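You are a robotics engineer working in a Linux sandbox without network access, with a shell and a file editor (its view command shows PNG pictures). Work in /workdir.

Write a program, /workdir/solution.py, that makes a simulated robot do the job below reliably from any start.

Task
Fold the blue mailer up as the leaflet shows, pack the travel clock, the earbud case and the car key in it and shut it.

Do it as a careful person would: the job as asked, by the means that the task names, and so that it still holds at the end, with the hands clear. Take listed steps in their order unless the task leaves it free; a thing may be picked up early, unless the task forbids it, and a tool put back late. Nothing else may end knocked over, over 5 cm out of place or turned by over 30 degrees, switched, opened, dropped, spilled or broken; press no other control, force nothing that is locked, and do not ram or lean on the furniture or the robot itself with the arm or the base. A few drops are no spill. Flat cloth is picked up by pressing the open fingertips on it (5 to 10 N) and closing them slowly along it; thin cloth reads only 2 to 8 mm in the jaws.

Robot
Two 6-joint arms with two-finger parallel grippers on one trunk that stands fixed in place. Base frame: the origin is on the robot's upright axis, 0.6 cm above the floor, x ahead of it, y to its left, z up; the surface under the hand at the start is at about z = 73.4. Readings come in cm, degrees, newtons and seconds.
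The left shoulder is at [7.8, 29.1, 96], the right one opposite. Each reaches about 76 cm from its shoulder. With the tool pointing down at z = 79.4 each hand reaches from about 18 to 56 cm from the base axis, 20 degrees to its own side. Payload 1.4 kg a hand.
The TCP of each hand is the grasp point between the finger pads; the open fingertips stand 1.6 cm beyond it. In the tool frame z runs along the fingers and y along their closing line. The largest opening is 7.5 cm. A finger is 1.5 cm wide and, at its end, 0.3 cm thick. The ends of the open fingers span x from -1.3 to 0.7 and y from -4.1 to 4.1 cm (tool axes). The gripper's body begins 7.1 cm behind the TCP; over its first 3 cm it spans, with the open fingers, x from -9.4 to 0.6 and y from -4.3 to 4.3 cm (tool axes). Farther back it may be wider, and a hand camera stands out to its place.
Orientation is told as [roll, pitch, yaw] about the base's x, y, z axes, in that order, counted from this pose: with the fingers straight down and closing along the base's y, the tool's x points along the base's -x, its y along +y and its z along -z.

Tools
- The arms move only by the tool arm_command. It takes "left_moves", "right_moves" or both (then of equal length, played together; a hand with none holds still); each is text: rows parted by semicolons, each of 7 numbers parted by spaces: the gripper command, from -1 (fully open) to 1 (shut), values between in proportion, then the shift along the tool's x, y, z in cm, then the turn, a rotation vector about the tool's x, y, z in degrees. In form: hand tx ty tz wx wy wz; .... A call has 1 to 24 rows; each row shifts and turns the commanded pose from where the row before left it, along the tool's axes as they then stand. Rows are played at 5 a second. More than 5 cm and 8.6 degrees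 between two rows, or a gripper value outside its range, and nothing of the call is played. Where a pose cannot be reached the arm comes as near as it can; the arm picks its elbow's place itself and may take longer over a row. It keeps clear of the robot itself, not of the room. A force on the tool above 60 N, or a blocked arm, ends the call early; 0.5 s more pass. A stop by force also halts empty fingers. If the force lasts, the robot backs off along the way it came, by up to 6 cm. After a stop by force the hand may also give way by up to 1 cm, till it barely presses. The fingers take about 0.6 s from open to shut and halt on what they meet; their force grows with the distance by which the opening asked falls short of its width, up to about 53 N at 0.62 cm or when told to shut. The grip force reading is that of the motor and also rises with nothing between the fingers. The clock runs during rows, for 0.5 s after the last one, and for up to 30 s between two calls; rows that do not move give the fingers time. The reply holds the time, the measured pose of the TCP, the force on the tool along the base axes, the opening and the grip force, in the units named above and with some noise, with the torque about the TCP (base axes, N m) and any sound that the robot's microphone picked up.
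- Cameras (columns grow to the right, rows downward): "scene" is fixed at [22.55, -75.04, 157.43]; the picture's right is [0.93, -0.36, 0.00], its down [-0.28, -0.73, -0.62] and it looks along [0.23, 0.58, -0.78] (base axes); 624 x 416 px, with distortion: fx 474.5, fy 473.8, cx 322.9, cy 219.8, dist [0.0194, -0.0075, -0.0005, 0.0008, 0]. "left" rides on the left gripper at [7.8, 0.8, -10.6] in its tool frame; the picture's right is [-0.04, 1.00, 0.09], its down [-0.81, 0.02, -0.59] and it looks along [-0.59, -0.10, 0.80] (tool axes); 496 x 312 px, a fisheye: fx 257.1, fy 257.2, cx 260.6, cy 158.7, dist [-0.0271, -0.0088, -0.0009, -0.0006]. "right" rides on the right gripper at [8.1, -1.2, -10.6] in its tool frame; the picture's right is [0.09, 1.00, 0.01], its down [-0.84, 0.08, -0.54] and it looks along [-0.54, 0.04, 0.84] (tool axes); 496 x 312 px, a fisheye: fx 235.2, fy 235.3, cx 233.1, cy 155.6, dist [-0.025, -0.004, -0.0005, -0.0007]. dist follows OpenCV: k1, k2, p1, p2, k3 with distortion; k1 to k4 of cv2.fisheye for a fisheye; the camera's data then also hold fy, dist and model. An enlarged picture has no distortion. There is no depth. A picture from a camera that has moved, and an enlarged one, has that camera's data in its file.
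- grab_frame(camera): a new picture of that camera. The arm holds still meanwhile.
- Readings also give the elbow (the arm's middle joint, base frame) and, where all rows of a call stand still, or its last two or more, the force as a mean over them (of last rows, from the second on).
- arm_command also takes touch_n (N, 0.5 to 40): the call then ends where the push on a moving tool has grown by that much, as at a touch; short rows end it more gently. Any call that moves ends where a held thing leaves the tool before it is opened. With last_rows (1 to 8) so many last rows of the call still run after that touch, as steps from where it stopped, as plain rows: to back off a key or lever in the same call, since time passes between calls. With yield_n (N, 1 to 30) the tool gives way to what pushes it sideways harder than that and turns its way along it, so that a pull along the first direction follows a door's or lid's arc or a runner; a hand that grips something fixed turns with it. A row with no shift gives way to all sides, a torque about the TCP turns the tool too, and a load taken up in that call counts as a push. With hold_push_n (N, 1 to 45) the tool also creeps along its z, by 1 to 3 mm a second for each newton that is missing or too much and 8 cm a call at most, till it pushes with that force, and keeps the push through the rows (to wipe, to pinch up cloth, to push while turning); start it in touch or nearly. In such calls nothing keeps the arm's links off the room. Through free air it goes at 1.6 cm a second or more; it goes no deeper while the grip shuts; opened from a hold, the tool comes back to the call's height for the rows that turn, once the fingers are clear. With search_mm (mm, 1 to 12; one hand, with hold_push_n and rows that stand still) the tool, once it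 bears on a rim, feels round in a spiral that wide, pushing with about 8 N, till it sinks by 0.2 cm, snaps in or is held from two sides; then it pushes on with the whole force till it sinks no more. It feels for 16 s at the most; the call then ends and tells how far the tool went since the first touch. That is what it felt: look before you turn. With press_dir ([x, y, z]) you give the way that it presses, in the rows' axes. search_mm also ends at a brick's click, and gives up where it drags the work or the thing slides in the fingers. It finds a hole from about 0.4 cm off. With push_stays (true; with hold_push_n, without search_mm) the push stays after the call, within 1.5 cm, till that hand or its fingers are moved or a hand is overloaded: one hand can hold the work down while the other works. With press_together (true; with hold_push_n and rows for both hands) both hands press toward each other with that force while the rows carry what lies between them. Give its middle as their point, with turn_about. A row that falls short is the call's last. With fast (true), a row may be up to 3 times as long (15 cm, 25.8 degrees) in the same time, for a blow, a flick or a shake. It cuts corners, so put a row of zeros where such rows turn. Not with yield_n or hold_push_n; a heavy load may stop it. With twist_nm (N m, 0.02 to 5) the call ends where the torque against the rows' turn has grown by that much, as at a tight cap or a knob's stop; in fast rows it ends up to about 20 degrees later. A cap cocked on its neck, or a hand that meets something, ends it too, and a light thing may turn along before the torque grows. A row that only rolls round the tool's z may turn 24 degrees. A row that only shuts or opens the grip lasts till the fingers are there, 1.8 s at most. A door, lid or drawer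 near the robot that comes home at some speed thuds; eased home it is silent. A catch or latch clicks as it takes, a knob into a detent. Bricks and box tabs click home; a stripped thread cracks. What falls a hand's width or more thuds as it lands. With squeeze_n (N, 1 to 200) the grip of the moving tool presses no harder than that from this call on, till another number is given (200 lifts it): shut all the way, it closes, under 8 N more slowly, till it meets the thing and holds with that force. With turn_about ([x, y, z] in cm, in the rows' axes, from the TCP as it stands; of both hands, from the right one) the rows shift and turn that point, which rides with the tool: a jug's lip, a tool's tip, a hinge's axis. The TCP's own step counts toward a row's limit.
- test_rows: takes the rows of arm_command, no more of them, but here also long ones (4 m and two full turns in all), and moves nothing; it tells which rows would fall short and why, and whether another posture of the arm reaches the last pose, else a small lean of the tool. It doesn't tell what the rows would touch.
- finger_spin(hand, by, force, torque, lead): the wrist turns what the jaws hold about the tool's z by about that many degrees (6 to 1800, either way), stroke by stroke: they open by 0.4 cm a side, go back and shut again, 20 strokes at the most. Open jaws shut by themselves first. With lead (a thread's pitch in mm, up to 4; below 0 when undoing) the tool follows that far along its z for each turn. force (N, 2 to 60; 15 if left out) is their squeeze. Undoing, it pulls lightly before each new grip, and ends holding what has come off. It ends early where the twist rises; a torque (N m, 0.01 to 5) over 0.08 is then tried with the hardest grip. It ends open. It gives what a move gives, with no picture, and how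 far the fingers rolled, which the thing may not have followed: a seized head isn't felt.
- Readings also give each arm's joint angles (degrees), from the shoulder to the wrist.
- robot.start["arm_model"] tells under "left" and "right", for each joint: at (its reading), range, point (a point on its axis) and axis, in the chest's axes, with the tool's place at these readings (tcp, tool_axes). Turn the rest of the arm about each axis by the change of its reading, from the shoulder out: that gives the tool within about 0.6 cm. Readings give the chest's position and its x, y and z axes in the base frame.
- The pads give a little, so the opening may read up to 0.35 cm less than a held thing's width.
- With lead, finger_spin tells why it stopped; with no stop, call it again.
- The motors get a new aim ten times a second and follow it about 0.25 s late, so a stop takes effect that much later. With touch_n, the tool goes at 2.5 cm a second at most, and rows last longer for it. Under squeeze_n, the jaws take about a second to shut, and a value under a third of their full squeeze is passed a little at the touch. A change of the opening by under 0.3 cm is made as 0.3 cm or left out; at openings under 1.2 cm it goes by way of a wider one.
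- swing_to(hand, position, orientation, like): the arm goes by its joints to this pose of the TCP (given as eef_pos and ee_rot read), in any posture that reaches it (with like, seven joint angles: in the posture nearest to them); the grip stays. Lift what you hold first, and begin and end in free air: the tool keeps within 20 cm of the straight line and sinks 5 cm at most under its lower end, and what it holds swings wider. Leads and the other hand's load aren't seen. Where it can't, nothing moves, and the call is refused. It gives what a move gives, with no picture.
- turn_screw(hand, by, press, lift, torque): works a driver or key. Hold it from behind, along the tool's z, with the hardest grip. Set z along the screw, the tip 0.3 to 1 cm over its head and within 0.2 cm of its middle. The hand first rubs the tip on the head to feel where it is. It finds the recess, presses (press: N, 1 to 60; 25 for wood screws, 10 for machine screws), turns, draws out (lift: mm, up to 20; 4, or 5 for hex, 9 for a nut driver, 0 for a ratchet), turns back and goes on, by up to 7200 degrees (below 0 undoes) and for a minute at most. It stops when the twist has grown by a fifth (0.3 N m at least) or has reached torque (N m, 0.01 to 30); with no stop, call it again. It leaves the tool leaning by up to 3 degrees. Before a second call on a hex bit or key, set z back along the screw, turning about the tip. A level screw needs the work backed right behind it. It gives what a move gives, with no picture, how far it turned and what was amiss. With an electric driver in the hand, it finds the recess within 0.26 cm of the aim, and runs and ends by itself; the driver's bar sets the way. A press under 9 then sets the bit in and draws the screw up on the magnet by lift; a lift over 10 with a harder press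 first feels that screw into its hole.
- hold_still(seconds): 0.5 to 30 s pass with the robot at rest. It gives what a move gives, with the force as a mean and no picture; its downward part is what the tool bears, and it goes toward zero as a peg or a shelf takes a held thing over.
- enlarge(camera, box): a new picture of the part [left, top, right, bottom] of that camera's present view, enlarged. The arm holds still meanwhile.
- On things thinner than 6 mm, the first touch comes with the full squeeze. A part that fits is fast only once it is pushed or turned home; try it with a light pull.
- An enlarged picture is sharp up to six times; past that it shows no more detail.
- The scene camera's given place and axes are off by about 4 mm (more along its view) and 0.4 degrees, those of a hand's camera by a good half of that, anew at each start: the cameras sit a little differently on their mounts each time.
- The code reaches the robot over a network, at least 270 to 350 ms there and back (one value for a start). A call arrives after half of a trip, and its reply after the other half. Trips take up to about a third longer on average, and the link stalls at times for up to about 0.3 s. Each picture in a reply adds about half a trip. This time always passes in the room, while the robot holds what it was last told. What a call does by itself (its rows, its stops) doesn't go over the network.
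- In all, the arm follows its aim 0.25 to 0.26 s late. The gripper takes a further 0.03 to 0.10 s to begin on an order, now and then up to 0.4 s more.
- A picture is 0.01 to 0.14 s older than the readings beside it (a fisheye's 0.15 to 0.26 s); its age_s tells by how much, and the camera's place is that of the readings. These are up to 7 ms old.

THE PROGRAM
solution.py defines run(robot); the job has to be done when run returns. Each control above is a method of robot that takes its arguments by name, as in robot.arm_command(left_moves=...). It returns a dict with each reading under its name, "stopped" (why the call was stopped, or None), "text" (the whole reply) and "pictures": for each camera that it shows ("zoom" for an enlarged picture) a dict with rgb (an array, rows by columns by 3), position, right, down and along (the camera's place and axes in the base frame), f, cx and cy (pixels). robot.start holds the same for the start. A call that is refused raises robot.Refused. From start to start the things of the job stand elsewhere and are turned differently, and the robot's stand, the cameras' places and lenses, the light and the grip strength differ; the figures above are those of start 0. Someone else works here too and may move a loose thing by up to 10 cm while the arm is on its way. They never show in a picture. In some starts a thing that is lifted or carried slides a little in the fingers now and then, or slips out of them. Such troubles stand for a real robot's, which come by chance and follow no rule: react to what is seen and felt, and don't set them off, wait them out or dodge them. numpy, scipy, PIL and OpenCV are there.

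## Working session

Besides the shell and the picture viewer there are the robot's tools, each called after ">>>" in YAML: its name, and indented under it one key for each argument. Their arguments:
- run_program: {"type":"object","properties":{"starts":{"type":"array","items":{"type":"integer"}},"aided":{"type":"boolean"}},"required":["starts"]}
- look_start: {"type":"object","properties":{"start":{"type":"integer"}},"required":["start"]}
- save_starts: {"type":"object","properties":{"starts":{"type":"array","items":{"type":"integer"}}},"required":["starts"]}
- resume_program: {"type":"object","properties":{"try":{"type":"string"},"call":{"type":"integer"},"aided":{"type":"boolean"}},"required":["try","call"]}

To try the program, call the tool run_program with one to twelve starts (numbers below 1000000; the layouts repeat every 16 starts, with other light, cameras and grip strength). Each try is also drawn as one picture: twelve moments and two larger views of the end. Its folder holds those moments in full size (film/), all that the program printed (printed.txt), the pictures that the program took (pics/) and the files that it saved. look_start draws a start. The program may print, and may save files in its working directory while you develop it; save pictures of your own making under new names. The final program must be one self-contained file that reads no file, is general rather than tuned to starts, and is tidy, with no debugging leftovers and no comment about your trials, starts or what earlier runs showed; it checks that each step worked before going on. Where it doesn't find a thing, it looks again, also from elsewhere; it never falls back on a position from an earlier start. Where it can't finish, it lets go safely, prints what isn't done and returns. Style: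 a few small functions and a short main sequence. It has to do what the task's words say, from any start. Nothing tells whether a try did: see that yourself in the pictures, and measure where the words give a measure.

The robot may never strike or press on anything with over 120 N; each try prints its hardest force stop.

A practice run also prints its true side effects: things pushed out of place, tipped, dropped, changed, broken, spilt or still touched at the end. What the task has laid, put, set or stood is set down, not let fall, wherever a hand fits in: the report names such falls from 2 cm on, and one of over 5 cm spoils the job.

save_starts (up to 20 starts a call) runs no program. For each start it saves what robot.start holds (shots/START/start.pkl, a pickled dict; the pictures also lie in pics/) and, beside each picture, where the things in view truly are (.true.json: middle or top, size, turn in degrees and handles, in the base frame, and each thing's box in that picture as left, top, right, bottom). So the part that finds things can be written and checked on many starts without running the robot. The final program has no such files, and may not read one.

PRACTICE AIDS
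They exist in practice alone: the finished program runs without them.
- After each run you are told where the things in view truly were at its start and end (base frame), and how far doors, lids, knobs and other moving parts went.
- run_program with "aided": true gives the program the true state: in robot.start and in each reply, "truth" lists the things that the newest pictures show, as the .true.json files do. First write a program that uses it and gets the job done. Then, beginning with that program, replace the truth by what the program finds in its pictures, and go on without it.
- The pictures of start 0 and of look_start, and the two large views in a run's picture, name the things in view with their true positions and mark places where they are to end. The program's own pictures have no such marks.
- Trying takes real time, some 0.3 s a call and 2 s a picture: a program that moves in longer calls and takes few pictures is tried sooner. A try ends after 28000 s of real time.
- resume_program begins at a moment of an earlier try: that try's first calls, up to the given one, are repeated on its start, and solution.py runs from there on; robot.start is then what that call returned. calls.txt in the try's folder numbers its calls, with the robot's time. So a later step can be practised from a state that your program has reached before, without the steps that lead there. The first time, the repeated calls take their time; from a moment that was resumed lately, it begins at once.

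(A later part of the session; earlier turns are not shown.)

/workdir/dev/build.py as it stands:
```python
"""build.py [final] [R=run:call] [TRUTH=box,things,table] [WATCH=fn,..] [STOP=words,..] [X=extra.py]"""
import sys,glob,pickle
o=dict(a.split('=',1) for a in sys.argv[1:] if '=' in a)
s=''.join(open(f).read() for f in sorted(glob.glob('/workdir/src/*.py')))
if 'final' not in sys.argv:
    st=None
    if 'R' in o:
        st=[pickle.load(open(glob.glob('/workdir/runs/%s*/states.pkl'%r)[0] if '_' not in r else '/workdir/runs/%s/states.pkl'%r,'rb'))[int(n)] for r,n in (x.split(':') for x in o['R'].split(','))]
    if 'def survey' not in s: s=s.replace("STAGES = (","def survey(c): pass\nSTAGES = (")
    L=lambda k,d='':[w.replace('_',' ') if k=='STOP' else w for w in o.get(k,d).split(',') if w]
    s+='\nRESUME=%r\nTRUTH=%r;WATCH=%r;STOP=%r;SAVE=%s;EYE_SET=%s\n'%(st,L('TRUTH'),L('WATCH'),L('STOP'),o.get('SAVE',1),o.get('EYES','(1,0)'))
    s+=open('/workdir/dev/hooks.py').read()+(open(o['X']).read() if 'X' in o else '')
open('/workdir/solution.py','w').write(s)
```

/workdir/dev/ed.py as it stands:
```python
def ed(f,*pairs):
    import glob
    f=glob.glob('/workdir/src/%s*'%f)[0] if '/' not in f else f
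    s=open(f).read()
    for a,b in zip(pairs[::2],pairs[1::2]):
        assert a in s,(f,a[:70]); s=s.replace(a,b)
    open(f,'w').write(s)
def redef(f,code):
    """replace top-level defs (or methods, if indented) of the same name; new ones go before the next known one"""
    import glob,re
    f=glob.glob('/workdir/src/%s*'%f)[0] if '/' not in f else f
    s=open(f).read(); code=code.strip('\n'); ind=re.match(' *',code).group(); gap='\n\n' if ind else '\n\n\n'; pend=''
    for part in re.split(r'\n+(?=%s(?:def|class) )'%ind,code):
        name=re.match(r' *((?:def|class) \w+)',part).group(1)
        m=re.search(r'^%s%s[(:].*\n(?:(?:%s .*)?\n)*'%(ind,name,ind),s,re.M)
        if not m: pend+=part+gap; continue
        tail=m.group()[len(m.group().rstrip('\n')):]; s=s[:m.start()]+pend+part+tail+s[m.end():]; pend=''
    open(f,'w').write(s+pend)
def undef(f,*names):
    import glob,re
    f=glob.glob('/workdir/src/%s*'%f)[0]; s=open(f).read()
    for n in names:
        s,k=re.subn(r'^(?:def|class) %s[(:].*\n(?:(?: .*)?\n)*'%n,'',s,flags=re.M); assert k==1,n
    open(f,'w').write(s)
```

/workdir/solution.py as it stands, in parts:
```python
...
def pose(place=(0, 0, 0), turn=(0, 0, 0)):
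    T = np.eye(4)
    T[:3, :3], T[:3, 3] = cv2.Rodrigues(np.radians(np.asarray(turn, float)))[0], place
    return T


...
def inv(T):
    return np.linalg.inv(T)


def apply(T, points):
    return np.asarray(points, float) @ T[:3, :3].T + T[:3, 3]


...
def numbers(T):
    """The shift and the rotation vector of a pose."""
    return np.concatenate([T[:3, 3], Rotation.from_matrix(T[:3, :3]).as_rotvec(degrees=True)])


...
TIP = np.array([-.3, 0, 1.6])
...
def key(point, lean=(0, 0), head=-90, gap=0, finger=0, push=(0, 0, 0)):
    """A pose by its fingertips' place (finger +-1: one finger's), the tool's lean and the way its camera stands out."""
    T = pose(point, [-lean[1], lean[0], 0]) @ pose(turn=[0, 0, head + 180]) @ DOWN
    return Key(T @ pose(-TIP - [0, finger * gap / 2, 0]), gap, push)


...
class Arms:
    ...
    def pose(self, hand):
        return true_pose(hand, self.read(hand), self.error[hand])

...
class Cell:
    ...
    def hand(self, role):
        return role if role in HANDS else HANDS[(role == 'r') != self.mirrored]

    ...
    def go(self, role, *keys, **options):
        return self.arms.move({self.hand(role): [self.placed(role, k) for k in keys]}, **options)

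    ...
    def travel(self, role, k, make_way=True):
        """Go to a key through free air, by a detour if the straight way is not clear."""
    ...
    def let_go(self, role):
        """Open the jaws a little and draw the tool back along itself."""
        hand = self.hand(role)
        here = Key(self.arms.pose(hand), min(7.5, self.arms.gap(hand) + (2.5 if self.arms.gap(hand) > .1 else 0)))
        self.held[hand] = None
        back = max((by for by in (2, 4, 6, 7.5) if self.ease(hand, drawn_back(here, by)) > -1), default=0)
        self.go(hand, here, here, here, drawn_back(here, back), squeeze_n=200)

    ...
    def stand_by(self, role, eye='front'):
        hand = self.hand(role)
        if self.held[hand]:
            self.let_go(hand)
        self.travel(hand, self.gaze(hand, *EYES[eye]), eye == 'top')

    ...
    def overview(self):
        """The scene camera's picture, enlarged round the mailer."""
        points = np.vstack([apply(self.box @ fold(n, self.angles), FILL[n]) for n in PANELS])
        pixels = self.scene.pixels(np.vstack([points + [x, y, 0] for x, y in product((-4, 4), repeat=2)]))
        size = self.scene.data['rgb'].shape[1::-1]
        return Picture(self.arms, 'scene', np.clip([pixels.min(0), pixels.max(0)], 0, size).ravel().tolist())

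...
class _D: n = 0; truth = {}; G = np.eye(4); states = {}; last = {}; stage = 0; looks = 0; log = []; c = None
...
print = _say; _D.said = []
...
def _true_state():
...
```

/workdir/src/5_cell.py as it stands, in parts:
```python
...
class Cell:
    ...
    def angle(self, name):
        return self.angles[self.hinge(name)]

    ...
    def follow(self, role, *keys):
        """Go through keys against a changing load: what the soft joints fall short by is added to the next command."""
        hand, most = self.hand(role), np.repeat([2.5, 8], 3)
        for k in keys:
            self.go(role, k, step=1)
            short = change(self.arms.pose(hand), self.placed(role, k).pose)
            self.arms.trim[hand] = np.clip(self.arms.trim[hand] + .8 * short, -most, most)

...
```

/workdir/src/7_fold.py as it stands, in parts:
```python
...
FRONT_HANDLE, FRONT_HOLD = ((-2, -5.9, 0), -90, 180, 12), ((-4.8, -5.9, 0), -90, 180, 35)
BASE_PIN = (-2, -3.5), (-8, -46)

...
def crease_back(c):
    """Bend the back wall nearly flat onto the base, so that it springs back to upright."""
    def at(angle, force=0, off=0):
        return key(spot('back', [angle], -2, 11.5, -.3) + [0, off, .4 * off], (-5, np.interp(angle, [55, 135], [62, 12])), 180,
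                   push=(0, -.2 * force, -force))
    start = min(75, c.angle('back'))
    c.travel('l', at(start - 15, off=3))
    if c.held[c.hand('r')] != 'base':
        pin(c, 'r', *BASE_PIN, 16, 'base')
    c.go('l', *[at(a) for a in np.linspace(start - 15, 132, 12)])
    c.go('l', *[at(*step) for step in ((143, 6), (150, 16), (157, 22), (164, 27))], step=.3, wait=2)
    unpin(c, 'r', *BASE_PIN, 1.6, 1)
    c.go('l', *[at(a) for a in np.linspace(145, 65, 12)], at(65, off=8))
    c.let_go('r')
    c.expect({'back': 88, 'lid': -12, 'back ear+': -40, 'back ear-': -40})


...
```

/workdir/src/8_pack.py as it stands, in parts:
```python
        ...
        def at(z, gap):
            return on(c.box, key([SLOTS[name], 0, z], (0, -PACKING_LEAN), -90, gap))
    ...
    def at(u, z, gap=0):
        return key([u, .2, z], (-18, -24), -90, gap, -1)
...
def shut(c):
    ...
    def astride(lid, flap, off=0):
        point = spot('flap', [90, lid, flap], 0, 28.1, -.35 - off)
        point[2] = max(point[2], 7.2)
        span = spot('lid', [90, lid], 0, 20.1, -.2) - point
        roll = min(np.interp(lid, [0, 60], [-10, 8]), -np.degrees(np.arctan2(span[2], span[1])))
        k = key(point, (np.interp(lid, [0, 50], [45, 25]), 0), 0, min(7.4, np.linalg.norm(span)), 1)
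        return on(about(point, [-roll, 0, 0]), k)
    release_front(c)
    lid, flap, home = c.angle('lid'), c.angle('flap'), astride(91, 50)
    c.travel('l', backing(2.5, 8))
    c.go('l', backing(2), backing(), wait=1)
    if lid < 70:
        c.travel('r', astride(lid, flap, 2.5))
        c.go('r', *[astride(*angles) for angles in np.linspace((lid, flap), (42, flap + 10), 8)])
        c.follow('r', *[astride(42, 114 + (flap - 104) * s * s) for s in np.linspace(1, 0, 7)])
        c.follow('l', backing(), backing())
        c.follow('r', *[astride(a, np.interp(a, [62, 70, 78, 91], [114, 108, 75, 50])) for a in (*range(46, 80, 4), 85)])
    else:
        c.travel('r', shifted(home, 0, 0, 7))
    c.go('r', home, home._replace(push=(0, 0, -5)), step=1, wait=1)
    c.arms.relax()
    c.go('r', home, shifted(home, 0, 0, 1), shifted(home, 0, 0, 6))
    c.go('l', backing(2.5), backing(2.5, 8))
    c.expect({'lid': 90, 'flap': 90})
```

```bash
cd /workdir; for s in 28 31 16 19 24; do echo == $s; sed -n '/STEP crease back wall/,/STEP raise front/p' runs/093_start$s/detail.txt | sed 's/  */ /g' | sed -E 's/ (i|t|o|be|w)[+-]=-?[0-9]+//g; s/lag \[ ?([-0-9.]+ [-0-9.]+ [-0-9.]+) [^]]*\]/lag \1/' | cut -c1-200; done; grep -h "unpin" runs/093_start*/detail.txt | grep -v " t0" | cut -c1-200
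```

```text
== 28
STEP crease back wall
#313 crease_back l tip [-2.1 3.1 4.4] lag -0.2 0.7 0.1 F [-1.1, 3.1, 1.7] gap 0.0 | [-0.1 0.2 0. -0.2] t0 B=127
#315 crease_back l tip [-2.3 1.4 1.2] lag -1.3 0.8 1.7 F [-2.8, 11.3, 35.6] gap 0.0 | [-0.1 0.2 0. -0.2] t0 B=162 lid=-32
#317 unpin r tip [-1.9 -5.1 0.7] lag 0. 0. 0. F [-0.5, -0.4, -1.4] gap 0.0 | [-0.1 -1.4 0. 0.3] t0 B=160 lid=-30
#318 let_go left tip [-3.3 1.7 10.6] lag -0.5 -0. 1.6 F [-0.4, 0.3, -0.3] gap 0.0 
LOOK #324 (38.0 -4.3 10) B=92 lid=-12 ERR flap=8(-6)
STEP crease back wall
#327 crease_back l tip [-2. 2.2 4.5] lag -0. -0.1 0.1 F [-2.0, 2.5, 0.5] gap 0.0 | [-0.2 -1.9 0. 1.6] t0 B=115
#329 crease_back l tip [-1.2 0.7 0. ] lag -0.2 0.1 0.6 F [-1.3, 5.0, 10.6] gap 0.0 | [ 0.1 -5.4 0. 2.8] t0 B=114
#331 unpin r tip [-1.8 -4.9 1.6] lag 0.2 0.2 0. F [1.0, 0.2, -1.1] gap 0.0 | [ 0. -5.6 0. 2.8] t0 B=114
#333 crease_back l tip [-1.8 16.4 8.1] lag 0.2 -0.1 -0.1 F [1.1, 0.6, -2.2] gap 0.0 | [ 0. -5.6 0. 2.8] t0 
#334 let_go right tip [ -2.8 -10.2 6.6] lag 0. 0.1 -0.2 F [0.1, -0.1, -1.4] gap 0.0 
LOOK #343 (39.1 -9.8 13) 
STEP raise front wall
== 31
STEP crease back wall
#328 crease_back l tip [-2.2 2.8 4.4] lag -0.2 0.3 0.1 F [-3.2, 3.3, 2.0] gap 0.0 | [-0.1 0.2 0. -0.5] t0 B=129
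#330 crease_back l tip [-2.4 1.2 1.2] lag -0.9 -0. 1.7 F [-0.4, 8.0, 30.9] gap 0.0 | [-0.1 0.2 0. -0.5] t0 B=162 lid=-31
#332 unpin r tip [-1.8 -4.9 0.6] lag 0. 0. 0. F [-0.2, -2.9, 1.1] gap 0.0 | [-0.1 -1.1 0. -0.2] t0 B=160 lid=-31
#333 let_go left tip [-2.9 1. 10.6] lag -0. -0.6 1.6 F [-0.6, -1.3, 0.0] gap 0.0 
LOOK #339 (37.7 -5.2 11) B=92 lid=-12 ERR [-0. -0.4 0.7]
STEP crease back wall
#342 crease_back l tip [-2. 2.4 4.7] lag -0. 0. 0.3 F [-1.2, 1.8, 1.6] gap 0.0 | [ 0.3 -1.6 0. 1. ] t0 B=114
#344 crease_back l tip [-2.1 0.3 1.2] lag -0.5 -1. 1.9 F [-2.3, 6.1, 29.4] gap 0.0 | [ 0.3 -1.6 0. 1.2] t0 B=160 flap=-3 lid=-54
#346 unpin r tip [-2. -5. 1.4] lag -0. 0.1 -0.2 F [0.3, 0.0, -2.5] gap 0.0 | [ 0.3 -1.6 0. 1.2] t0 B=162 flap=-3 lid=-36
#348 crease_back l tip [-1.9 16.4 8. ] lag 0.1 -0.1 -0.2 F [0.8, -0.6, -0.4] gap 0.0 | [ 0.1 -1.8 0. 1.5] t0 flap=-3 lid=-22
#349 let_go right tip [ -2.9 -10.5 6.4] lag 0.1 -0.1 -0.2 F [0.1, 0.1, -1.8] gap 0.0 
LOOK #358 (38.2 -7.2 13) flap=-3 lid=-22
STEP raise front wall
== 16
STEP crease back wall
#228 crease_back l tip [-2.1 3.1 4.3] lag -0.2 0.7 -0. F [-3.9, 3.0, 1.4] gap 0.0 | [ 0.2 0.3 0. -0.3] t0 B=130
#230 crease_back l tip [-2.5 1.7 1.2] lag -0.2 0.1 1.7 F [-0.3, 9.1, 33.7] gap 0.0 | [ 0.2 0.3 0. -0.3] t0 B=162 lid=-31
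#232 unpin r tip [-1.9 -5.4 0.7] lag 0.2 -0.3 -0.9 F [1.1, -1.2, -3.9] gap 0.0 | [-0. -1.6 0. 0.2] t0 B=162 lid=-35
#234 crease_back l tip [-1.9 16.9 8.1] lag 0.1 0.3 -0.1 F [1.3, 0.9, -1.6] gap 0.0 | [-0.1 -1.5 0. 0.8] t0 B=93 lid=-14
#235 let_go right tip [ -3.1 -10.6 6.4] lag -0.1 -0. -0.1 F [1.8, 0.3, -1.4] gap 0.0 
LOOK #244 (38.4 -3.0 8) B=93 lid=-14
STEP raise front wall
== 19
STEP crease back wall
#288 crease_back l tip [-2.2 3. 4.4] lag -0.3 0.6 0. F [-3.0, 2.3, 3.6] gap 0.0 | [-0. 0.3 0. 0.1] t0 B=129
#290 crease_back l tip [-2.4 1.5 1.1] lag -0.9 0.1 1.8 F [-1.1, 8.9, 33.5] gap 0.0 | [-0. 0.3 0. 0.1] t0 B=162 lid=-32
#292 unpin r tip [-1.6 -5.3 1.1] lag 0.4 -0.2 -0.5 F [1.7, -0.5, -1.9] gap 0.0 | [ 0. -1.5 0. 0.2] t0 B=163 lid=-34
#294 crease_back l tip [-2.1 16.7 7.9] lag -0.1 0.2 -0.2 F [-0.2, 0.0, -1.5] gap 0.0 | [-0. -1.5 0. 0.4] t0 B=93 lid=-13
#295 let_go right tip [ -2.9 -10.7 6.4] lag 0. -0.1 -0.1 F [1.6, 0.4, -1.5] gap 0.0 
LOOK #304 (38.6 -2.8 6) B=93 lid=-13
STEP raise front wall
== 24
STEP crease back wall~
#261 crease_back l tip [-2.7 2.9 4.5] lag -0.7 -0.5 0.2 F [-1.3, -3.8, 2.6] gap 0.0 | [ 0.1 0.2 0. -0.2] t0 B=127
#263 crease_back l tip [-2.9 1.2 1.2] lag -1. -0.2 1.6 F [0.6, -9.8, 31.5] gap 0.0 | [ 0.1 0.2 0. -0.2] t0 B=162 lid=-31
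#265 unpin r tip [-2.2 -5.2 1.5] lag -0.2 0.1 -0.1 F [0.2, 0.1, -3.4] gap 0.0 | [ 0.1 0.2 0. -0.5] t0 B=163 flap=-9 lid=-29
#267 crease_back l tip [-2.5 16.4 8.2] lag -0.5 0.2 0. F [-0.4, 0.4, -0.2] gap 0.0 | [ 0.2 -0. 0. -0.9] t0 B=93 flap=-9 lid=-12
#268 let_go left tip [ -3. -10.8 6.4] lag 0.1 0.3 -0.2 F [-0.1, -0.2, -0.5] gap 0.0 
LOOK #277 (38.1 1.2 173) B=93 flap=-9 lid=-12
STEP raise front wall~
#285 unpin r tip [-1.7 -4.9  0.9] lag [ 0.3 -0.3 -0.6  0.5 -1.6 -0.1] F [0.9, -11.2, -15.2] gap 0.0  | [ 0.2 -1.1  0.2 -0.3] t2 B=162 be+=-79 be-=-79 lid=-32
#328 unpin r tip [-1.8 -5.4  0.6] lag [ 0.2 -0.3 -0.9 -2.  -1.5 -0.2] F [1.1, 5.3, -14.7] gap 0.0  | [-0.3 -1.8  0.2  0.3] t1 B=161 be+=-79 be-=-79 lid=-32
```

```bash
cd /workdir; for f in runs/093_start*/detail.txt; do echo -n "$(echo $f | cut -c15-16) "; sed -n '/STEP crease back wall/,/STEP raise front/p' $f | grep unpin | head -1 | sed 's/  */ /g' | sed -E 's/ (i|t|o|be|w)[+-]=-?[0-9]+//g' | cut -c1-200; done; for f in runs/084_start*/detail.txt; do echo -n "$(echo $f | cut -c15-16) "; sed -n '/STEP crease back wall/,/STEP raise front/p' $f | grep "unpin\|LOOK" | head -2 | sed 's/  */ /g' | sed -E 's/ (i|t|o|be|w)[+-]=-?[0-9]+//g' | cut -c1-200 | tr '\n' ' '; echo; done; grep -h -B1 -A1 "^#[0-9]* pin r" runs/093_start28/detail.txt | cut -c1-150; grep -n -A22 "^def crease_back" runs/084_start2/solution.py
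```

```text
16 #232 unpin r tip [-1.9 -5.4 0.7] lag [ 0.2 -0.3 -0.9 -1.9 -0.5 -0.6] F [1.1, -1.2, -3.9] gap 0.0 | [-0. -1.6 0. 0.2] t0 B=162 lid=-35
18 #285 unpin r tip [-1.7 -4.9 0.9] lag [ 0.3 -0.3 -0.6 0.5 -1.6 -0.1] F [0.9, -11.2, -15.2] gap 0.0 | [ 0.2 -1.1 0.2 -0.3] t2 B=162 lid=-32
19 #292 unpin r tip [-1.6 -5.3 1.1] lag [ 0.4 -0.2 -0.5 -0.5 -1.2 -0.4] F [1.7, -0.5, -1.9] gap 0.0 | [ 0. -1.5 0. 0.2] t0 B=163 lid=-34
20 #314 unpin r tip [-2.2 -5.1 1.5] lag [-0.2 0. -0.1 0.1 1. 0.6] F [1.9, 0.0, -2.7] gap 0.0 | [0.1 0.2 0. 0.1] t0 B=163 flap=-6 lid=-29
21 #337 unpin r tip [-2.1 -5.2 1.2] lag [-0.1 -0.1 -0.4 -1.2 0.8 -0.8] F [0.8, -0.2, -2.9] gap 0.0 | [-0.3 -0.8 0. 0.2] t0 B=163 flap=-13 lid=-32
22 23 #328 unpin r tip [-1.8 -5.4 0.6] lag [ 0.2 -0.3 -0.9 -2. -1.5 -0.2] F [1.1, 5.3, -14.7] gap 0.0 | [-0.3 -1.8 0.2 0.3] t1 B=161 lid=-32
24 #265 unpin r tip [-2.2 -5.2 1.5] lag [-0.2 0.1 -0.1 0.4 1. 0.5] F [0.2, 0.1, -3.4] gap 0.0 | [ 0.1 0.2 0. -0.5] t0 B=163 flap=-9 lid=-29
26 #248 unpin r tip [-2.1 -5.1 1.1] lag [-0.1 0. -0.5 1.2 0.3 0.4] F [1.8, 0.2, -2.8] gap 0.0 | [ 0.1 -1.3 0. 0. ] t0 B=163 lid=-35
28 #317 unpin r tip [-1.9 -5.1 0.7] lag [0. 0. 0. 0. 0. 0.] F [-0.5, -0.4, -1.4] gap 0.0 | [-0.1 -1.4 0. 0.3] t0 B=160 lid=-30
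30 #269 unpin r tip [-2.2 -5.2 1.4] lag [-0.2 -0.1 -0.2 -0.2 1.1 -0.5] F [0.1, 0.3, -2.7] gap 0.0 | [0. 0.2 0. 0.3] t0 B=163 flap=-9 lid=-28
31 #332 unpin r tip [-1.8 -4.9 0.6] lag [ 0. 0. 0. -0. -0. -0.] F [-0.2, -2.9, 1.1] gap 0.0 | [-0.1 -1.1 0. -0.2] t0 B=160 lid=-31
0/ #233 unpin r tip [-2. -3.4 7.9] lag [-0. 0.1 -0.1 0.1 -0. 0.3] F [0.3, 0.6, -1.3] gap 1.3 | [ 0.2 -0.4 0. -1.2] t0 B=82 lid=-12 LOOK #242 (38.2 -1.3 5) B=82 lid=-12 ERR(0) ERR flap=18(-2) ERR lid=-20(-12) ERR(0) 
1/ #262 unpin r tip [-2.2 -3.7 8. ] lag [-0.2 0.2 0. -0.2 -0.3 -0.1] F [0.5, 0.5, -0.9] gap 1.3 | [-0.5 -0.6 0. 0.8] t0 B=84 lid=-12 LOOK #271 (39.2 2.0 175) B=84 lid=-12 
10 #248 unpin r tip [-2.1 -3.6 8. ] lag [-0.1 0.1 0. -0.4 0.1 -0.3] F [0.0, 0.1, -1.5] gap 1.31 | [-0.3 -0.4 0. -0.2] t0 B=83 lid=-12 LOOK #257 (39.0 1.6 173) B=83 lid=-12 
11 #359 unpin r tip [-2.1 -3.4 7.9] lag [-0.1 -0. -0.1 -0.4 -0.1 -0.1] F [1.5, -0.4, -2.3] gap 1.3 | [-0.6 -0.4 0. -0.3] t0 B=83 lid=-12 LOOK #368 (39.7 1.7 173) B=83 lid=-12 
12 #345 unpin r tip [-2. -3.4 8.1] lag [0. 0.1 0.1 0.4 0.1 0. ] F [0.7, 0.5, -1.3] gap 1.29 | [-0.2 -0. 0. -0.2] t0 B=86 lid=-12 LOOK #354 (38.4 -1.0 7) B=86 lid=-12 
13 #313 unpin r tip [-2.1 -3.4 8.1] lag [-0.1 0. 0.1 0.3 0.3 0. ] F [0.4, 0.3, -1.3] gap 1.3 | [ 0. 0.4 0. -0.2] t0 B=86 lid=-12 LOOK #322 (38.3 -1.1 7) B=86 lid=-12 
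2/ #254 unpin r tip [-1.8 -3.6 7.9] lag [ 0.2 0. -0.1 0.1 -0.3 -0. ] F [-1.3, -0.6, -2.2] gap 1.32 | [-0.2 -0.4 6.5 0.3] t4 B=84 lid=-12 LOOK #263 (38.6 7.5 163) B=82 lid=-12 
4/ #298 unpin r tip [-2.3 -3.4 7.9] lag [-0.3 -0. -0.1 -0.4 0.6 0.2] F [-0.2, 0.2, -1.1] gap 1.29 | [ 0.1 -0.1 0. -0.4] t0 B=85 lid=-12 LOOK #307 (38.5 1.4 174) B=85 lid=-12 
5/ #276 unpin r tip [-2. -3.4 8. ] lag [ 0. 0.1 -0. 0.5 0.5 -0.2] F [0.4, 0.6, -0.7] gap 1.31 | [0. 0.2 0. 0.1] t0 B=86 lid=-12 LOOK #285 (38.4 -0.8 6) B=86 lid=-12 
6/ #298 unpin r tip [-2. -3.5 7.9] lag [-0. -0. -0.1 0.1 -0.1 0.2] F [0.6, 0.0, -1.8] gap 1.3 | [ 0.2 -0.4 0. -0.5] t0 B=83 lid=-11 LOOK #307 (38.9 -0.8 6) B=83 lid=-11 
7/ #297 unpin r tip [-2.1 -3.4 8. ] lag [-0.1 0.1 -0. 0.4 0.3 -0.2] F [-0.2, 0.4, -1.8] gap 1.3 | [-0.1 0.1 0. 0.4] t0 B=86 lid=-11 LOOK #306 (38.2 -1.2 6) B=86 lid=-11 
9/ #311 unpin r tip [-1. -2.6 11.2] lag [ 0.8 0.7 3. 10.7 0.3 1. ] F [-1.0, 0.2, 0.0] gap 1.3 | [ 0.2 -4. 0. -2.6] t0 B=56 LOOK #320 (39.7 -6.8 4) ERR(0) ERR B=47(56) ERR flap=12(-9) ERR(0) 
STEP lift lids flap
#272 pin r tip [-2.3 17.4 -1.4] lag [ 3.3  9.2  6.2 24.2 -3.8 -1.3] F [0.9, -3.2, 41.3] gap 0.0 
#274 prise l tip [-1.7 27.9  1.5] lag [-0.2 -0.   0.3 -0.4 -0.2 -0.2] F [0.1, -0.5, 0.7] gap 4.0 
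--
LOOK   #298 (38.4 -1.1 7) flap=32
#300 pin r tip [-2.4 -3.6 -0.1] lag [ 0.4  2.7  3.1 10.9  0.8  1. ] F [0.2, -1.3, 21.2] gap 0.0 
#302 raise_back l tip [-2.  -5.3 16.8] lag [-1.2  1.4  0.1  2.7  3.3 -0.1] F [-1.5, 5.6, -0.9] gap 0.21 
1133:def crease_back(c):
1134-    """Bend the back wall nearly flat onto the base, so that it springs back to upright."""
1135-    def at(angle, force=0, off=0):
1136-        return key(spot('back', [angle], -2, 11.5, -.3) + [0, off, .4 * off], (-5, np.interp(angle, [55, 135], [62, 12])), 180,
1137-                   push=(0, -.2 * force, -force))
1138-    start = min(75, c.angle('back'))
1139-    c.travel('l', at(start - 15, off=3))
1140-    if c.held[c.hand('r')] != 'base':
1141-        pin(c, 'r', *BASE_PIN, 16, 'base')
1142-    c.go('l', *[at(a) for a in np.linspace(start - 15, 132, 12)])
1143-    c.go('l', *[at(*step) for step in ((143, 6), (150, 16), (157, 22), (164, 27))], step=.3, wait=2)
1144-    c.go('l', *[at(a) for a in np.linspace(145, 65, 12)], at(65, off=8))
1145-    unpin(c, 'r', *BASE_PIN)
1146-    c.expect({'back': 88, 'lid': -12, 'back ear+': -40, 'back ear-': -40})
1147-
1148-
1149-def raise_front(c):
1150-    """Crease the front wall, and begin to turn the mailer by it toward the robot."""
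1151-    pinch(c, 'r', 'front wall', FRONT_HANDLE, c.angle('front'))
1152-    c.go('r', *[shifted(grip(*FRONT_HANDLE, a), 0, 0, .3) for a in (*np.linspace(max(33, c.angle('front')), 105, 12), 105, 90, 75, 60)])
1153-    carry(c, 'r', grip(*FRONT_HANDLE, 57), HALF_TURNED)
1154-    c.let_go('r')
1155-    c.expect({'front': 54})
```

```bash
cd /workdir/dev; cat > x_p.py <<'E'

def st(c):
    _D.since = _D.n; c.overview(); t = _true_state(); return t, numbers(inv(c.box) @ t['box'])[[0, 1, 2, 5]].round(1), t['tilt']
def trial(c, lean, force, gap=0, drag=0, head=180, P=(-2, -3.5)):
    h = c.hand('r'); fin = 0
    if gap: fin = min((1, -1), key=lambda f: -key([0, 0, 0], lean, head, gap, f).pose[2, 3])
    K = lambda z, f=0, d=0: key([*P, z], lean, head, gap, fin, (0, d, -f))
    c.go('r', K(2.5), K(1), K(.5), *[K(.15, f) for f in np.linspace(0, force, 4)], K(.15, force, drag), wait=5)
    F = c.arms.reply[h + '_ft_force']; z = apply(inv(c.box) @ c.arms.pose(h), TIP + [0, fin * gap / 2, 0])[2]
    try: c.go('r', K(0), K(.2), K(.8), K(1.8))
    except Stuck as e: pass
    t, b, tilt = st(c); cling = b[2] > .3 or tilt > 0
    print(lean, force, 'gap', gap, 'drag', drag, 'F', F, 'z%.2f' % z, b, tilt, 'CLING' * bool(cling))
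    if cling:
        for name, ks in (('open', [K(1.8)._replace(gap=g) for g in (2, 2, 2, 0, 0, 0)]), ('upright', [key([*P, 1.8], (lean[0], 0), head)]), ('over', [key([*P, 1.8], (lean[0], 20), head)]),
                         ('twist', [key([*P, 1.8], (lean[0], 0), head + 30), key([*P, 1.8], (lean[0], 0), head - 30), key([*P, 1.8], (lean[0], 0), head)])):
            with suppress(Stuck): c.go('r', *ks)
            t, b, tilt = st(c); print('    ', name, b, tilt)
            if b[2] < .3 and not tilt: break
    c.box = t['box'].copy(); c.box[2, 3] = c.level
def main(c):
    c.let_go('l'); c.stand_by('l', 'far'); c.box = st(c)[0]['box'].copy(); c.box[2, 3] = c.level
    c.travel('r', key([-2, -3.5, 7], (-8, -46), 180))
    for a in (((-8, -46), 10), ((-8, -46), 16), ((-8, -46), 16, 1.5), ((-8, -46), 16, 0, 8), ((-8, -46), 16, 0, -6), ((-8, -46), 16, 1.5, 8), ((-8, -46), 16, 1.5, -6), ((-8, -35), 16, 0, 8), ((-8, -35), 28, 0, 8),
              ((-8, -46), 28, 1.5), ((-8, -46), 28, 1.5, 8), ((-8, -46), 28), ((-8, -46), 28, 0, 8), ((0, -46), 28, 0, 8), ((-25, -40), 28, 0, 8)):
        try: trial(c, *a)
        except Stuck as e: print(a, e)
E
python3 build.py R=093_start28:298 X=x_p.py SAVE=0 && python3 -m py_compile ../solution.py && echo ok
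```

```text
ok
```

>>> resume_program:
  try: "093_start28"
  call: 298
  aided: true

```text
start 28: the program ran to its end; ended at 647 s after 59 calls; force stops 2, the hardest at 60 N; side effects: the hand isn't clear of lp box; picture: runs/095_start28/film.png
truly, at the start (base frame, cm): blue mailer middle [32.7, -16.3, 73.8], turned -70.0 degrees; travel clock middle [51.1, 13.7, 74.6], turned 74.0 degrees; blue mailer inside top [33.1, -16.1, 74.0], turned -70.0 degrees; earbud case middle [36.9, 17.1, 74.7], turned 121.0 degrees; car key middle [32.8, -40.7, 74.5], turned 161.0 degrees; blue mailer left inner wall middle [25.8, 2.4, 73.8], turned to 0.0 degrees (shut 90.0, open 0.0); blue mailer left wall top middle [27.0, -0.8, 73.8], turned to 0.0 degrees (shut 90.0, open 0.0); blue mailer right outer wall middle [37.3, -28.4, 73.8], turned to -0.0 degrees (shut 90.0, open 0.0); blue mailer right wall top middle [38.5, -31.7, 73.8], turned to 0.0 degrees (shut 90.0, open 0.0); blue mailer left outer wall middle [28.2, -4.1, 73.8], turned to -0.0 degrees (shut 90.0, open 0.0); blue mailer right inner wall middle [39.7, -34.9, 73.8], turned to 0.0 degrees (shut 90.0, open 0.0); blue mailer right front ear middle [28.6, -30.7, 73.8], turned to -0.0 degrees (shut 90.0, open 0.0); blue mailer right back ear middle [45.3, -24.5, 73.8], turned to 0.0 degrees (shut 90.0, open 0.0); blue mailer left back ear middle [36.9, -1.8, 73.8], turned to 0.0 degrees (shut 90.0, open 0.0); blue mailer left front ear middle [20.2, -8.0, 73.8], turned to -0.0 degrees (shut 90.0, open 0.0); blue mailer front wall middle [24.3, -19.4, 73.8], turned to 0.0 degrees (shut 90.0, open 0.0)
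truly, at the end (base frame, cm): blue mailer middle [37.0, 2.0, 73.8], turned 10.0 degrees; travel clock middle [50.5, 38.8, 74.6], turned 11.0 degrees; blue mailer inside top [36.9, 2.4, 74.0], turned 10.0 degrees; earbud case middle [37.3, 42.2, 74.7], turned 111.0 degrees; car key middle [31.6, -53.6, 74.5], turned 48.0 degrees; blue mailer front wall middle [38.6, -6.6, 75.2], turned to 25.5 degrees (shut 90.0, open 0.0); blue mailer left front ear middle [26.6, -8.7, 75.1], turned to -0.3 degrees (shut 90.0, open 0.0); blue mailer left outer wall middle [24.2, -0.4, 73.8], turned to 0.2 degrees (shut 90.0, open 0.0); blue mailer left wall top middle [20.8, -1.0, 73.8], turned to -0.2 degrees (shut 90.0, open 0.0); blue mailer back wall middle [35.3, 10.9, 73.8], turned to 0.0 degrees (shut 90.0, open 0.0); blue mailer right front ear middle [50.5, -4.3, 75.2], turned to 0.8 degrees (shut 90.0, open 0.0); blue mailer left back ear middle [23.4, 8.6, 73.8], turned to 0.3 degrees (shut 90.0, open 0.0); blue mailer left inner wall middle [17.4, -1.6, 73.8], turned to -0.2 degrees (shut 90.0, open 0.0); blue mailer right outer wall middle [49.8, 4.4, 73.8], turned to 0.3 degrees (shut 90.0, open 0.0); blue mailer right wall top middle [53.2, 5.0, 73.9], turned to 0.4 degrees (shut 90.0, open 0.0); blue mailer right back ear middle [47.3, 13.0, 73.9], turned to 1.2 degrees (shut 90.0, open 0.0)
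truly, parts that move: blue mailer left inner wall turns from 90 (shut) to 0 (open) degrees: 0 at the start, -0.4 to 0.3 on the way, -0.2 at the end; blue mailer left wall top turns from 90 (shut) to 0 (open) degrees: 0 at the start, -0.5 to 0.4 on the way, -0.2 at the end; blue mailer right outer wall turns from 90 (shut) to 0 (open) degrees: -0 at the start, -0 to 3 on the way, 0.3 at the end; blue mailer right wall top turns from 90 (shut) to 0 (open) degrees: 0 at the start, 0 to 1.1 on the way, 0.4 at the end; blue mailer left outer wall turns from 90 (shut) to 0 (open) degrees: -0 at the start, -0.1 to 0.4 on the way, 0.2 at the end; blue mailer right inner wall turns from 90 (shut) to 0 (open) degrees: 0 at the start, 0 to 0 on the way, 0 at the end; blue mailer right front ear turns from 90 (shut) to 0 (open) degrees: -0 at the start, -0 to 1.3 on the way, 0.8 at the end; blue mailer right back ear turns from 90 (shut) to 0 (open) degrees: 0 at the start, 0 to 1.6 on the way, 1.2 at the end
(-25, -40) 28 gap 0 drag 8 F [0.7, -8.1, 39.2] z-0.52 [0.3 0.4 0.  0.3] 0
```

```bash
cd /workdir; cat runs/$(ls runs | tail -1)/log.txt | sed 's/  */ /g; s/\[ /[/g' | cut -c1-200
```

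```text
(-8, -46) 10 gap 0 drag 0 F [-0.2, -0.6, 14.5] z0.20 [0. 0. 0. -0.2] 0 
(-8, -46) 16 gap 0 drag 0 F [1.1, -0.9, 20.3] z-0.00 [0. 0. 0. 0.] 0 
(-8, -46) 16 gap 1.5 drag 0 F [1.0, -5.6, 27.3] z0.02 [0.1 -0. 1. 0.2] 4 CLING
 open [-0.1 0.5 1.5 0.2] 5
 upright [-0.1 0.4 0. 0.5] 0
(-8, -46) 16 gap 0 drag 8 F [1.4, -5.1, 15.8] z0.17 [-0. 0. 0. -0.3] 0 
(-8, -46) 16 gap 0 drag -6 F [-0.6, 2.0, 23.9] z-0.19 [0.1 -0.1 1.2 0.3] 4 CLING
 open [0.2 -0.4 0. 0.6] 0
(-8, -46) 16 gap 1.5 drag 8 F [1.6, -9.7, 21.6] z0.20 [0.1 -0. 0.9 0.3] 4 CLING
 open [0. 0.5 1.5 0.3] 4
 upright [-0.1 0.5 0. 0.3] 0
(-8, -46) 16 gap 1.5 drag -6 F [0.9, 3.0, 25.9] z-0.13 [0. -0.2 0.9 0.3] 4 CLING
 open [-0. 0.2 1.4 0.3] 4
 upright [-0.1 0.2 0. 0.3] 0
(-8, -35) 16 gap 0 drag 8 F [2.8, -9.5, 22.2] z0.20 [-0.1 0.4 0. -0. ] 0 
(-8, -35) 28 gap 0 drag 8 F [1.8, -10.3, 33.1] z-0.46 [0. 0.3 0. -0.1] 0 
 !! #344 stopped in row 12 (right hand): the force on the tool passed its limit at 60 N (the readings are fro []
((-8, -46), 28, 1.5) stopped in row 12 (right hand): the force on the tool passed its limit at 60 N (the readings are from after the stop); the commanded pose is now the measured one
 !! #345 stopped in row 8 (right hand): the force on the tool passed its limit at 60 N (the readings are from []
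((-8, -46), 28, 1.5, 8) stopped in row 8 (right hand): the force on the tool passed its limit at 60 N (the readings are from after the stop); the commanded pose is now the measured one
(-8, -46) 28 gap 0 drag 0 F [0.4, -3.6, 40.7] z-0.81 [-0.3 0.5 0. 2. ] 0 
(-8, -46) 28 gap 0 drag 8 F [3.4, -10.0, 36.3] z-0.69 [0.1 0.3 0. 0.2] 0 
(0, -46) 28 gap 0 drag 8 F [2.5, -11.1, 36.6] z-0.66 [-0. 0.2 0. -0. ] 0 
(-25, -40) 28 gap 0 drag 8 F [0.7, -8.1, 39.2] z-0.52 [0.3 0.4 0. 0.3] 0 
```

```bash
cd /workdir/dev; python3 - <<'E'
from ed import *
redef('7_fold', '''
def unpin(c, role, point, lean, height=8):
    c.go(role, *[key([*point, z], lean, 180) for z in (0, .2, .8, height)])
    c.held[c.hand(role)] = None
''')
ed('7_fold', """    unpin(c, 'r', *BASE_PIN, 1.6, 1)
    c.go('l', *[at(a) for a in np.linspace(145, 65, 12)], at(65, off=8))
    c.let_go('r')
""", """    c.go('l', *[at(a) for a in np.linspace(145, 65, 12)], at(65, off=8))
    unpin(c, 'r', *BASE_PIN, 1.4)
    c.go('r', *[key([*BASE_PIN[0], z], (-8, 0), 180) for z in (1.4, 1.4, 1.4, 8)])  # a slanting fingertip could hook the card
""", "BASE_PIN = (-2, -3.5), (-8, -46)", "BASE_PIN = (-2, -3.5), (-8, -42)")
ed('8_pack', """        c.follow('r', *[astride(42, 114 + (flap - 104) * s * s) for s in np.linspace(1, 0, 7)])""", """        c.follow('r', *[astride(42, tucked + (flap + 10 - tucked) * s * s) for s in np.linspace(1, 0, 7)])""",
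"[114, 108, 75, 50]", "[tucked, 106, 75, 50]",
"""    lid, flap, home = c.angle('lid'), c.angle('flap'), astride(91, 50)
""", """    c.count['shut'] += 1
    lid, flap, tucked, home = c.angle('lid'), c.angle('flap'), 106 + 4 * c.count['shut'], astride(91, 50)
""")
E
cd ..; for s in 18 31; do echo == $s; grep -n "lock side\|!!" runs/093_start$s/log.txt | cut -c1-250; done; sed -n '/STEP lock side wall/,/STEP pack/p' runs/093_start18/detail.txt | grep "STEP\|lock_side\|roll_side\|LOOK" | sed 's/  */ /g; s/\[ /[/g' | cut -c1-150 | head -60
```

```text
== 18
24:lock side wall   #446 (39.6 -0.5 -90) B=91 lid=-10
25:   !! #452 stopped in row 16 (right hand): the held thing left the tool; the commanded pose is now the measured []
26:   !! #457  ['heard: click, click']
27:lock side wall   #466 (39.6 -0.4 -91) fe+=90 i+=98
33:lock side wall~   #529 (40.5 -0.8 -92) i-=56 ERR fe-=79(87)
34:   !! #534 stopped in row 17 (left hand): the held thing left the tool; the commanded pose is now the measured  []
35:   !! #539  ['heard: click, click']
36:lock side wall~   #548 (40.3 -0.8 -92) i-=100 t-=80
38:   !! #567 stopped in row 11 (right hand): the force on the tool changed by as much as was asked; the commanded []
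54:   !! #769 stopped in row 10 (left hand): the held thing left the tool; the commanded pose is now the measured  []
== 31
15:   !! #331 stopped in row 5 (right hand): the force on the tool passed its limit at 60 N (the readings are from []
17:   !! #334  ['left hand out of reach, approached as far as the arm can: row 20 (row 20: joint 4 at its end (1 is at the shoulder); short by 1.5 cm and 5.0 degrees)']
31:lock side wall~   #507 (40.0 0.3 -90) B=92 be-=88 lid=-16
32:   !! #516  ["left hand out of reach, approached as far as the arm can: row 1 (row 1: the arm can't take that pose from this posture; short by 0.0 cm and 3.0 degrees)"]
34:lock side wall~   #524 (41.0 0.1 -91) 
35:lock side wall~   #534 (40.7 0.1 -91) 
36:   !! #543 stopped in row 6 (left hand): the held thing left the tool; the commanded pose is now the measured o []
37:   !! #552  ['heard: click, click']
38:lock side wall~   #561 (41.2 -0.1 -91) i-=100
43:   !! #615 stopped in row 17 (right hand): the held thing left the tool; the commanded pose is now the measured []
44:   !! #620  ['heard: click, click']
45:lock side wall   #629 (39.7 0.2 -91) B=89 i+=99
STEP lock side wall
LOOK #446 (39.6 -0.5 -90) B=91 lid=-10
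#449 roll_side r tip [11.1 -1.2 8.6] lag [0.1 0.1 0.3 0.6 -0.4 0.3] F [-2.2, -0.6, 1.9] gap 4.49 
#450 roll_side r tip [7.9 -1.3 4.1] lag [0.3 0.1 0.4 0.7 -0.7 0.2] F [-1.2, -1.3, 2.8] gap 4.49 
#451 roll_side r tip [8. -1.3 4.1] lag [0.3 -0.1 0.4 0.1 -0.6 -0. ] F [-1.0, -0.8, 4.0] gap 4.01 
#453 roll_side r tip [9.5 -0.4 1.7] lag [0.1 -0. 0. 0. 0.1 -0.3] F [-0.2, -0.6, 0.8] gap 1.04 
#454 lock_side r tip [9.3 3. 3.1] lag [0. 0.2 0. 0.6 0.4 -0.2] F [-1.0, -0.1, 1.4] gap 1.74 
#455 lock_side r tip [9.5 3. 2.9] lag [-0. 0. 0.1 0.2 0.2 -0.4] F [-2.4, -1.2, 6.0] gap 0.85 
#456 lock_side r tip [9.5 3.1 2.9] lag [0.1 -0. 0.1 0.2 0. -0.3] F [-1.3, -2.5, 2.6] gap 0.95 
#457 lock_side r tip [9.5 3.3 1.9] lag [0.6 0.1 0.6 0.5 -1.9 -0.9] F [-1.7, -1.5, 9.6] gap 0.95 
#458 lock_side r tip [9.8 2.9 2.5] lag [-0.1 -0.2 -0.3 -0.7 0.1 -0.5] F [1.7, -0.6, -3.3] gap 0.95 
#459 lock_side r tip [9.6 -1.6 8.8] lag [-0.1 -0.1 -0.2 -0.1 -0.1 0.2] F [0.9, 0.1, -2.2] gap 3.05 
LOOK #466 (39.6 -0.4 -91) fe+=90 i+=98
STEP lift side flap~
LOOK #476 (39.6 -0.6 -91) be+=90 o+=90 t+=81
LOOK #487 (39.9 -0.6 -90) 
LOOK #501 (40.1 -0.9 -92) i-=21
STEP raise side wall~
LOOK #513 (40.1 -0.6 -92) o-=38
STEP lock side wall~
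#516 roll_side r tip [11.2 -1.2 8.5] lag [0.1 -0.1 0.2 -0.4 -0.5 -0.4] F [-1.1, 0.9, 0.4] gap 4.49 
#517 roll_side r tip [8. -1.2 4. ] lag [0.3 -0.1 0.2 -0.7 -0.6 -0.2] F [-1.6, 0.6, 3.7] gap 4.51 
#518 roll_side r tip [8.1 -1.2 3.9] lag [0.3 0.2 0.2 0.3 -0.5 0.1] F [-0.1, -0.4, 2.5] gap 4.24 
#519 roll_side r tip [9.5 -0.4 1.8] lag [0.1 -0.1 0.1 -0.9 0.3 1.9] F [-4.9, 1.4, 8.3] gap 1.41 
#520 lock_side r tip [9.2 2.3 2.8] lag [-0.6 -0.2 -0.3 -1.1 2.4 -0.7] F [-1.6, -0.8, -0.3] gap 1.75 
#521 lock_side r tip [9.3 2.6 2.8] lag [-0.3 -0.2 0. -1. 1.4 -0.4] F [-6.1, 2.8, 9.6] gap 1.34 
LOOK #529 (40.5 -0.8 -92) i-=56 ERR fe-=79(87)
STEP lock side wall~
#532 roll_side r tip [8.1 -1.8 5.5] lag [-0. 0.2 -0.2 0.1 0.4 0.3] F [0.5, 1.2, -0.9] gap 5.05 
#533 roll_side r tip [8.2 -1.5 3.9] lag [0. 0.2 0.1 0.3 -0.6 -0.3] F [-0.4, 2.4, 1.7] gap 4.08 
#535 roll_side r tip [9.6 -0.7 1.6] lag [-0.2 0.1 -0. 0.4 0.2 0.2] F [0.8, -0.9, -1.6] gap 1.04 
#536 lock_side r tip [9.4 2.9 3.1] lag [-0.1 -0. 0. -0.4 0. -0.2] F [0.1, 0.4, 1.3] gap 1.75 
#537 lock_side r tip [9.6 3. 2.9] lag [-0. 0.1 0.1 0.3 -0.1 -0.3] F [-0.5, 1.9, 3.0] gap 0.84 
#538 lock_side r tip [9.5 3. 2.8] lag [-0. 0. 0. 0.3 -0. -0.1] F [-2.0, 1.7, 2.3] gap 0.93 
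#539 lock_side r tip [9.6 3.3 2.1] lag [0.5 -0.1 0.8 -0.2 -2. 0.3] F [-2.0, 2.5, 7.7] gap 0.95 
#540 lock_side r tip [9.9 2.9 2.6] lag [-0.1 0.4 -0.2 0.9 0.2 0. ] F [0.2, 0.1, -4.5] gap 0.95 
#541 lock_side r tip [9.5 -1.5 9. ] lag [-0. -0.1 -0. 0.3 -0.1 -0.3] F [-0.1, -0.6, -0.7] gap 3.04 
LOOK #548 (40.3 -0.8 -92) i-=100 t-=80
STEP pack earbud case~
```

```bash
cd /workdir; sed -n 26,38p runs/093_start31/log.txt | cut -c1-200; sed -n '/LOOK   #507/,/LOOK   #561/p' runs/093_start31/detail.txt | sed 's/  */ /g; s/\[ /[/g' | cut -c1-150; sed -n 17,23p runs/093_start18/log.txt | cut -c1-150; sed -n 28,33p runs/093_start18/log.txt | cut -c1-150
```

```text
fold back ear~   #446 (39.9 0.1 -90) F=89
fold back ear~   #458 (39.9 0.2 -90) B=72 be-=85
fold front ear~   #471 (40.0 0.2 -90) fe-=87
lift side flap~   #485 (40.0 0.2 -90) i-=31
raise side wall~   #497 (40.0 0.2 -90) i-=28 o-=36
lock side wall~   #507 (40.0 0.3 -90) B=92 be-=88 lid=-16
   !! #516  ["left hand out of reach, approached as far as the arm can: row 1 (row 1: the arm can't take that pose from this posture; short by 0.0 cm and 3.0 degrees)"]
To lock the side wall: the arm fell short
lock side wall~   #524 (41.0 0.1 -91) 
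lock side wall~   #534 (40.7 0.1 -91) 
   !! #543 stopped in row 6 (left hand): the held thing left the tool; the commanded pose is now the measured o []
   !! #552  ['heard: click, click']
lock side wall~   #561 (41.2 -0.1 -91) i-=100
LOOK #507 (40.0 0.3 -90) B=92 be-=88 lid=-16
#508 hold_front right tip [-5.1 -5.9 3. ] lag [0.6 0.8 0.6 2.4 -1.4 0.3] F [-1.4, -2.0, 8.9] gap 0.22 
#510 roll_side r tip [11.2 -1.3 8.5] lag [0. -0.1 0.2 -0.5 -0.1 -0.1] F [-2.7, 1.6, 1.8] gap 4.54 
#511 roll_side r tip [7.9 -1.4 4. ] lag [0.1 -0.2 0.2 -0.4 -0.7 -0. ] F [-1.0, 3.1, 4.4] gap 4.22 
#512 roll_side r tip [8.2 -1.4 4. ] lag [0.1 0.2 0.3 0.2 -0.4 0.1] F [-1.3, 0.5, 2.3] gap 4.12 
#513 roll_side r tip [9.5 -0.7 1.6] lag [-0.2 -0. -0.1 -0.1 0.5 0.4] F [-1.2, -1.0, 0.4] gap 1.14 
#514 lock_side r tip [9.1 1.9 2.5] lag [-1.1 -0.3 -0.5 -1.2 3.5 -1. ] F [-1.6, -2.2, -1.8] gap 1.75 
#515 lock_side r tip [9.4 2. 2.3] lag [-1. -0.1 -0.4 0.2 2.8 -1.5] F [-4.4, -1.2, -1.0] gap 0.82 
#516 lock_side r tip [9.2 1.9 2.3] lag [0. 0. 0. -0. 0. 0.] F [-1.0, -0.7, 2.3] gap 1.63 
#517 let_go left tip [9.5 -2. 8.2] lag [1.3 0.1 0.5 0.1 -0.5 0.2] F [1.6, -0.6, -1.5] gap 4.12 
LOOK #524 (41.0 0.1 -91) 
STEP lock side wall~
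#525 hold_front right tip [-4.8 -6.1 3.1] lag [1.2 0.8 0.5 2. -2.8 0.1] F [0.7, 0.0, 1.8] gap 0.22 
#527 nudge_back r tip [17.2 8.6 13.3] lag [-0. -0.1 0.2 0.1 0.3 0.3] F [0.8, 0.1, -0.1] gap 0.0 
LOOK #534 (40.7 0.1 -91) 
#535 hold_front right tip [-4.9 -6.1 3. ] lag [1.1 0.9 0.6 2.4 -2.5 0.2] F [1.7, 1.5, 6.9] gap 0.22 
#537 roll_side r tip [7.9 -1.8 5.6] lag [-0. 0. -0.1 -0.1 -0.1 0.3] F [-0.3, 1.1, 0.7] gap 5.02 
#538 roll_side r tip [8. -1.5 4. ] lag [0.1 0.1 0.3 -0.2 -0.5 -0.3] F [-1.5, 2.1, 1.6] gap 4.14 
#539 roll_side r tip [9.5 -0.7 1.7] lag [-0.2 -0.1 -0. -0.1 0.4 0.5] F [0.8, -1.6, 0.6] gap 1.18 
#540 lock_side r tip [9.1 2.1 2.7] lag [-0.9 -0.3 -0.3 -1. 2.5 -0.8] F [-2.1, -1.2, 1.3] gap 1.67 
#541 lock_side r tip [9.5 2.3 2.6] lag [-0.7 -0. -0.1 0.3 1.6 -0.5] F [-5.4, -1.2, 4.8] gap 0.81 
#542 lock_side r tip [9.4 2.3 2.6] lag [-0.7 -0. -0.1 0.3 1.7 -0.8] F [-1.0, -0.3, 0.8] gap 1.0 
#544 lock_side r tip [9.5 2.9 1.8] lag [0.2 -0.1 0.4 0.1 -0.7 -0.2] F [-9.1, 2.6, 15.8] gap 0.92 
#545 lock_side r tip [9.5 2.8 1.5] lag [1.3 -0.6 1.3 -0.9 -3.6 0.3] F [-13.4, 3.7, 29.8] gap 0.93 
#546 lock_side r tip [9.7 2.6 1.1] lag [2.6 -1.1 2.1 -1.9 -6.8 0.8] F [-5.8, 2.5, 30.3] gap 0.93 
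#547 lock_side r tip [9.9 2.4 0.8] lag [3.9 -1.5 2.8 -3. -9.9 1.3] F [-10.0, 3.0, 39.1] gap 0.93 
#548 lock_side r tip [9.8 2.6 2.3] lag [-0.4 0.3 -0.4 0.8 0.7 0.1] F [1.0, -0.8, -3.6] gap 0.93 
#549 lock_side r tip [9.7 2.7 2.4] lag [-0.3 0.2 -0.3 0.5 0.7 -0.2] F [0.5, -1.3, -0.6] gap 0.82 
#550 lock_side r tip [9.7 2.6 2.5] lag [-0.4 0.2 -0.3 0.3 0.9 -0. ] F [-0.1, 0.3, 0.3] gap 0.93 
#551 lock_side r tip [9.6 2.9 1.8] lag [0.2 -0. 0.5 -0.1 -0.8 0. ] F [-5.2, 1.8, 10.0] gap 0.92 
#552 lock_side r tip [9.6 2.9 1.5] lag [1.4 -0.5 1.3 -1.1 -4. 0.7] F [-8.8, 1.2, 27.2] gap 0.93 
#553 lock_side r tip [9.9 2.7 2.4] lag [-0.3 0.4 -0.4 0.7 0.8 0.3] F [-0.2, 0.6, -2.2] gap 0.93 
#554 lock_side r tip [9.7 -1.5 8.7] lag [0. 0.2 -0.2 0.3 0.2 0. ] F [0.4, 0.3, -0.8] gap 3.04 
LOOK #561 (41.2 -0.1 -91) i-=100
fold front ear~   #363 (39.7 -0.6 -91) fe-=87
fold back ear   #374 (39.7 -0.3 -90) F=49
fold back ear   #385 (39.7 -0.4 -90) F=90
fold back ear   #397 (39.6 -0.4 -90) B=72 be+=86
fold front ear   #410 (39.6 -0.4 -90) fe+=86
lift side flap   #424 (39.6 -0.4 -90) i+=23
raise side wall   #436 (39.6 -0.4 -90) t+=4
lift side flap~   #476 (39.6 -0.6 -91) be+=90 o+=90 t+=81
lift side flap~   #487 (39.9 -0.6 -90) 
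lift side flap~   #501 (40.1 -0.9 -92) i-=21
raise side wall~   #513 (40.1 -0.6 -92) o-=38
To lock the side wall: the side wall is not in the jaws
lock side wall~   #529 (40.5 -0.8 -92) i-=56 ERR fe-=79(87)
```

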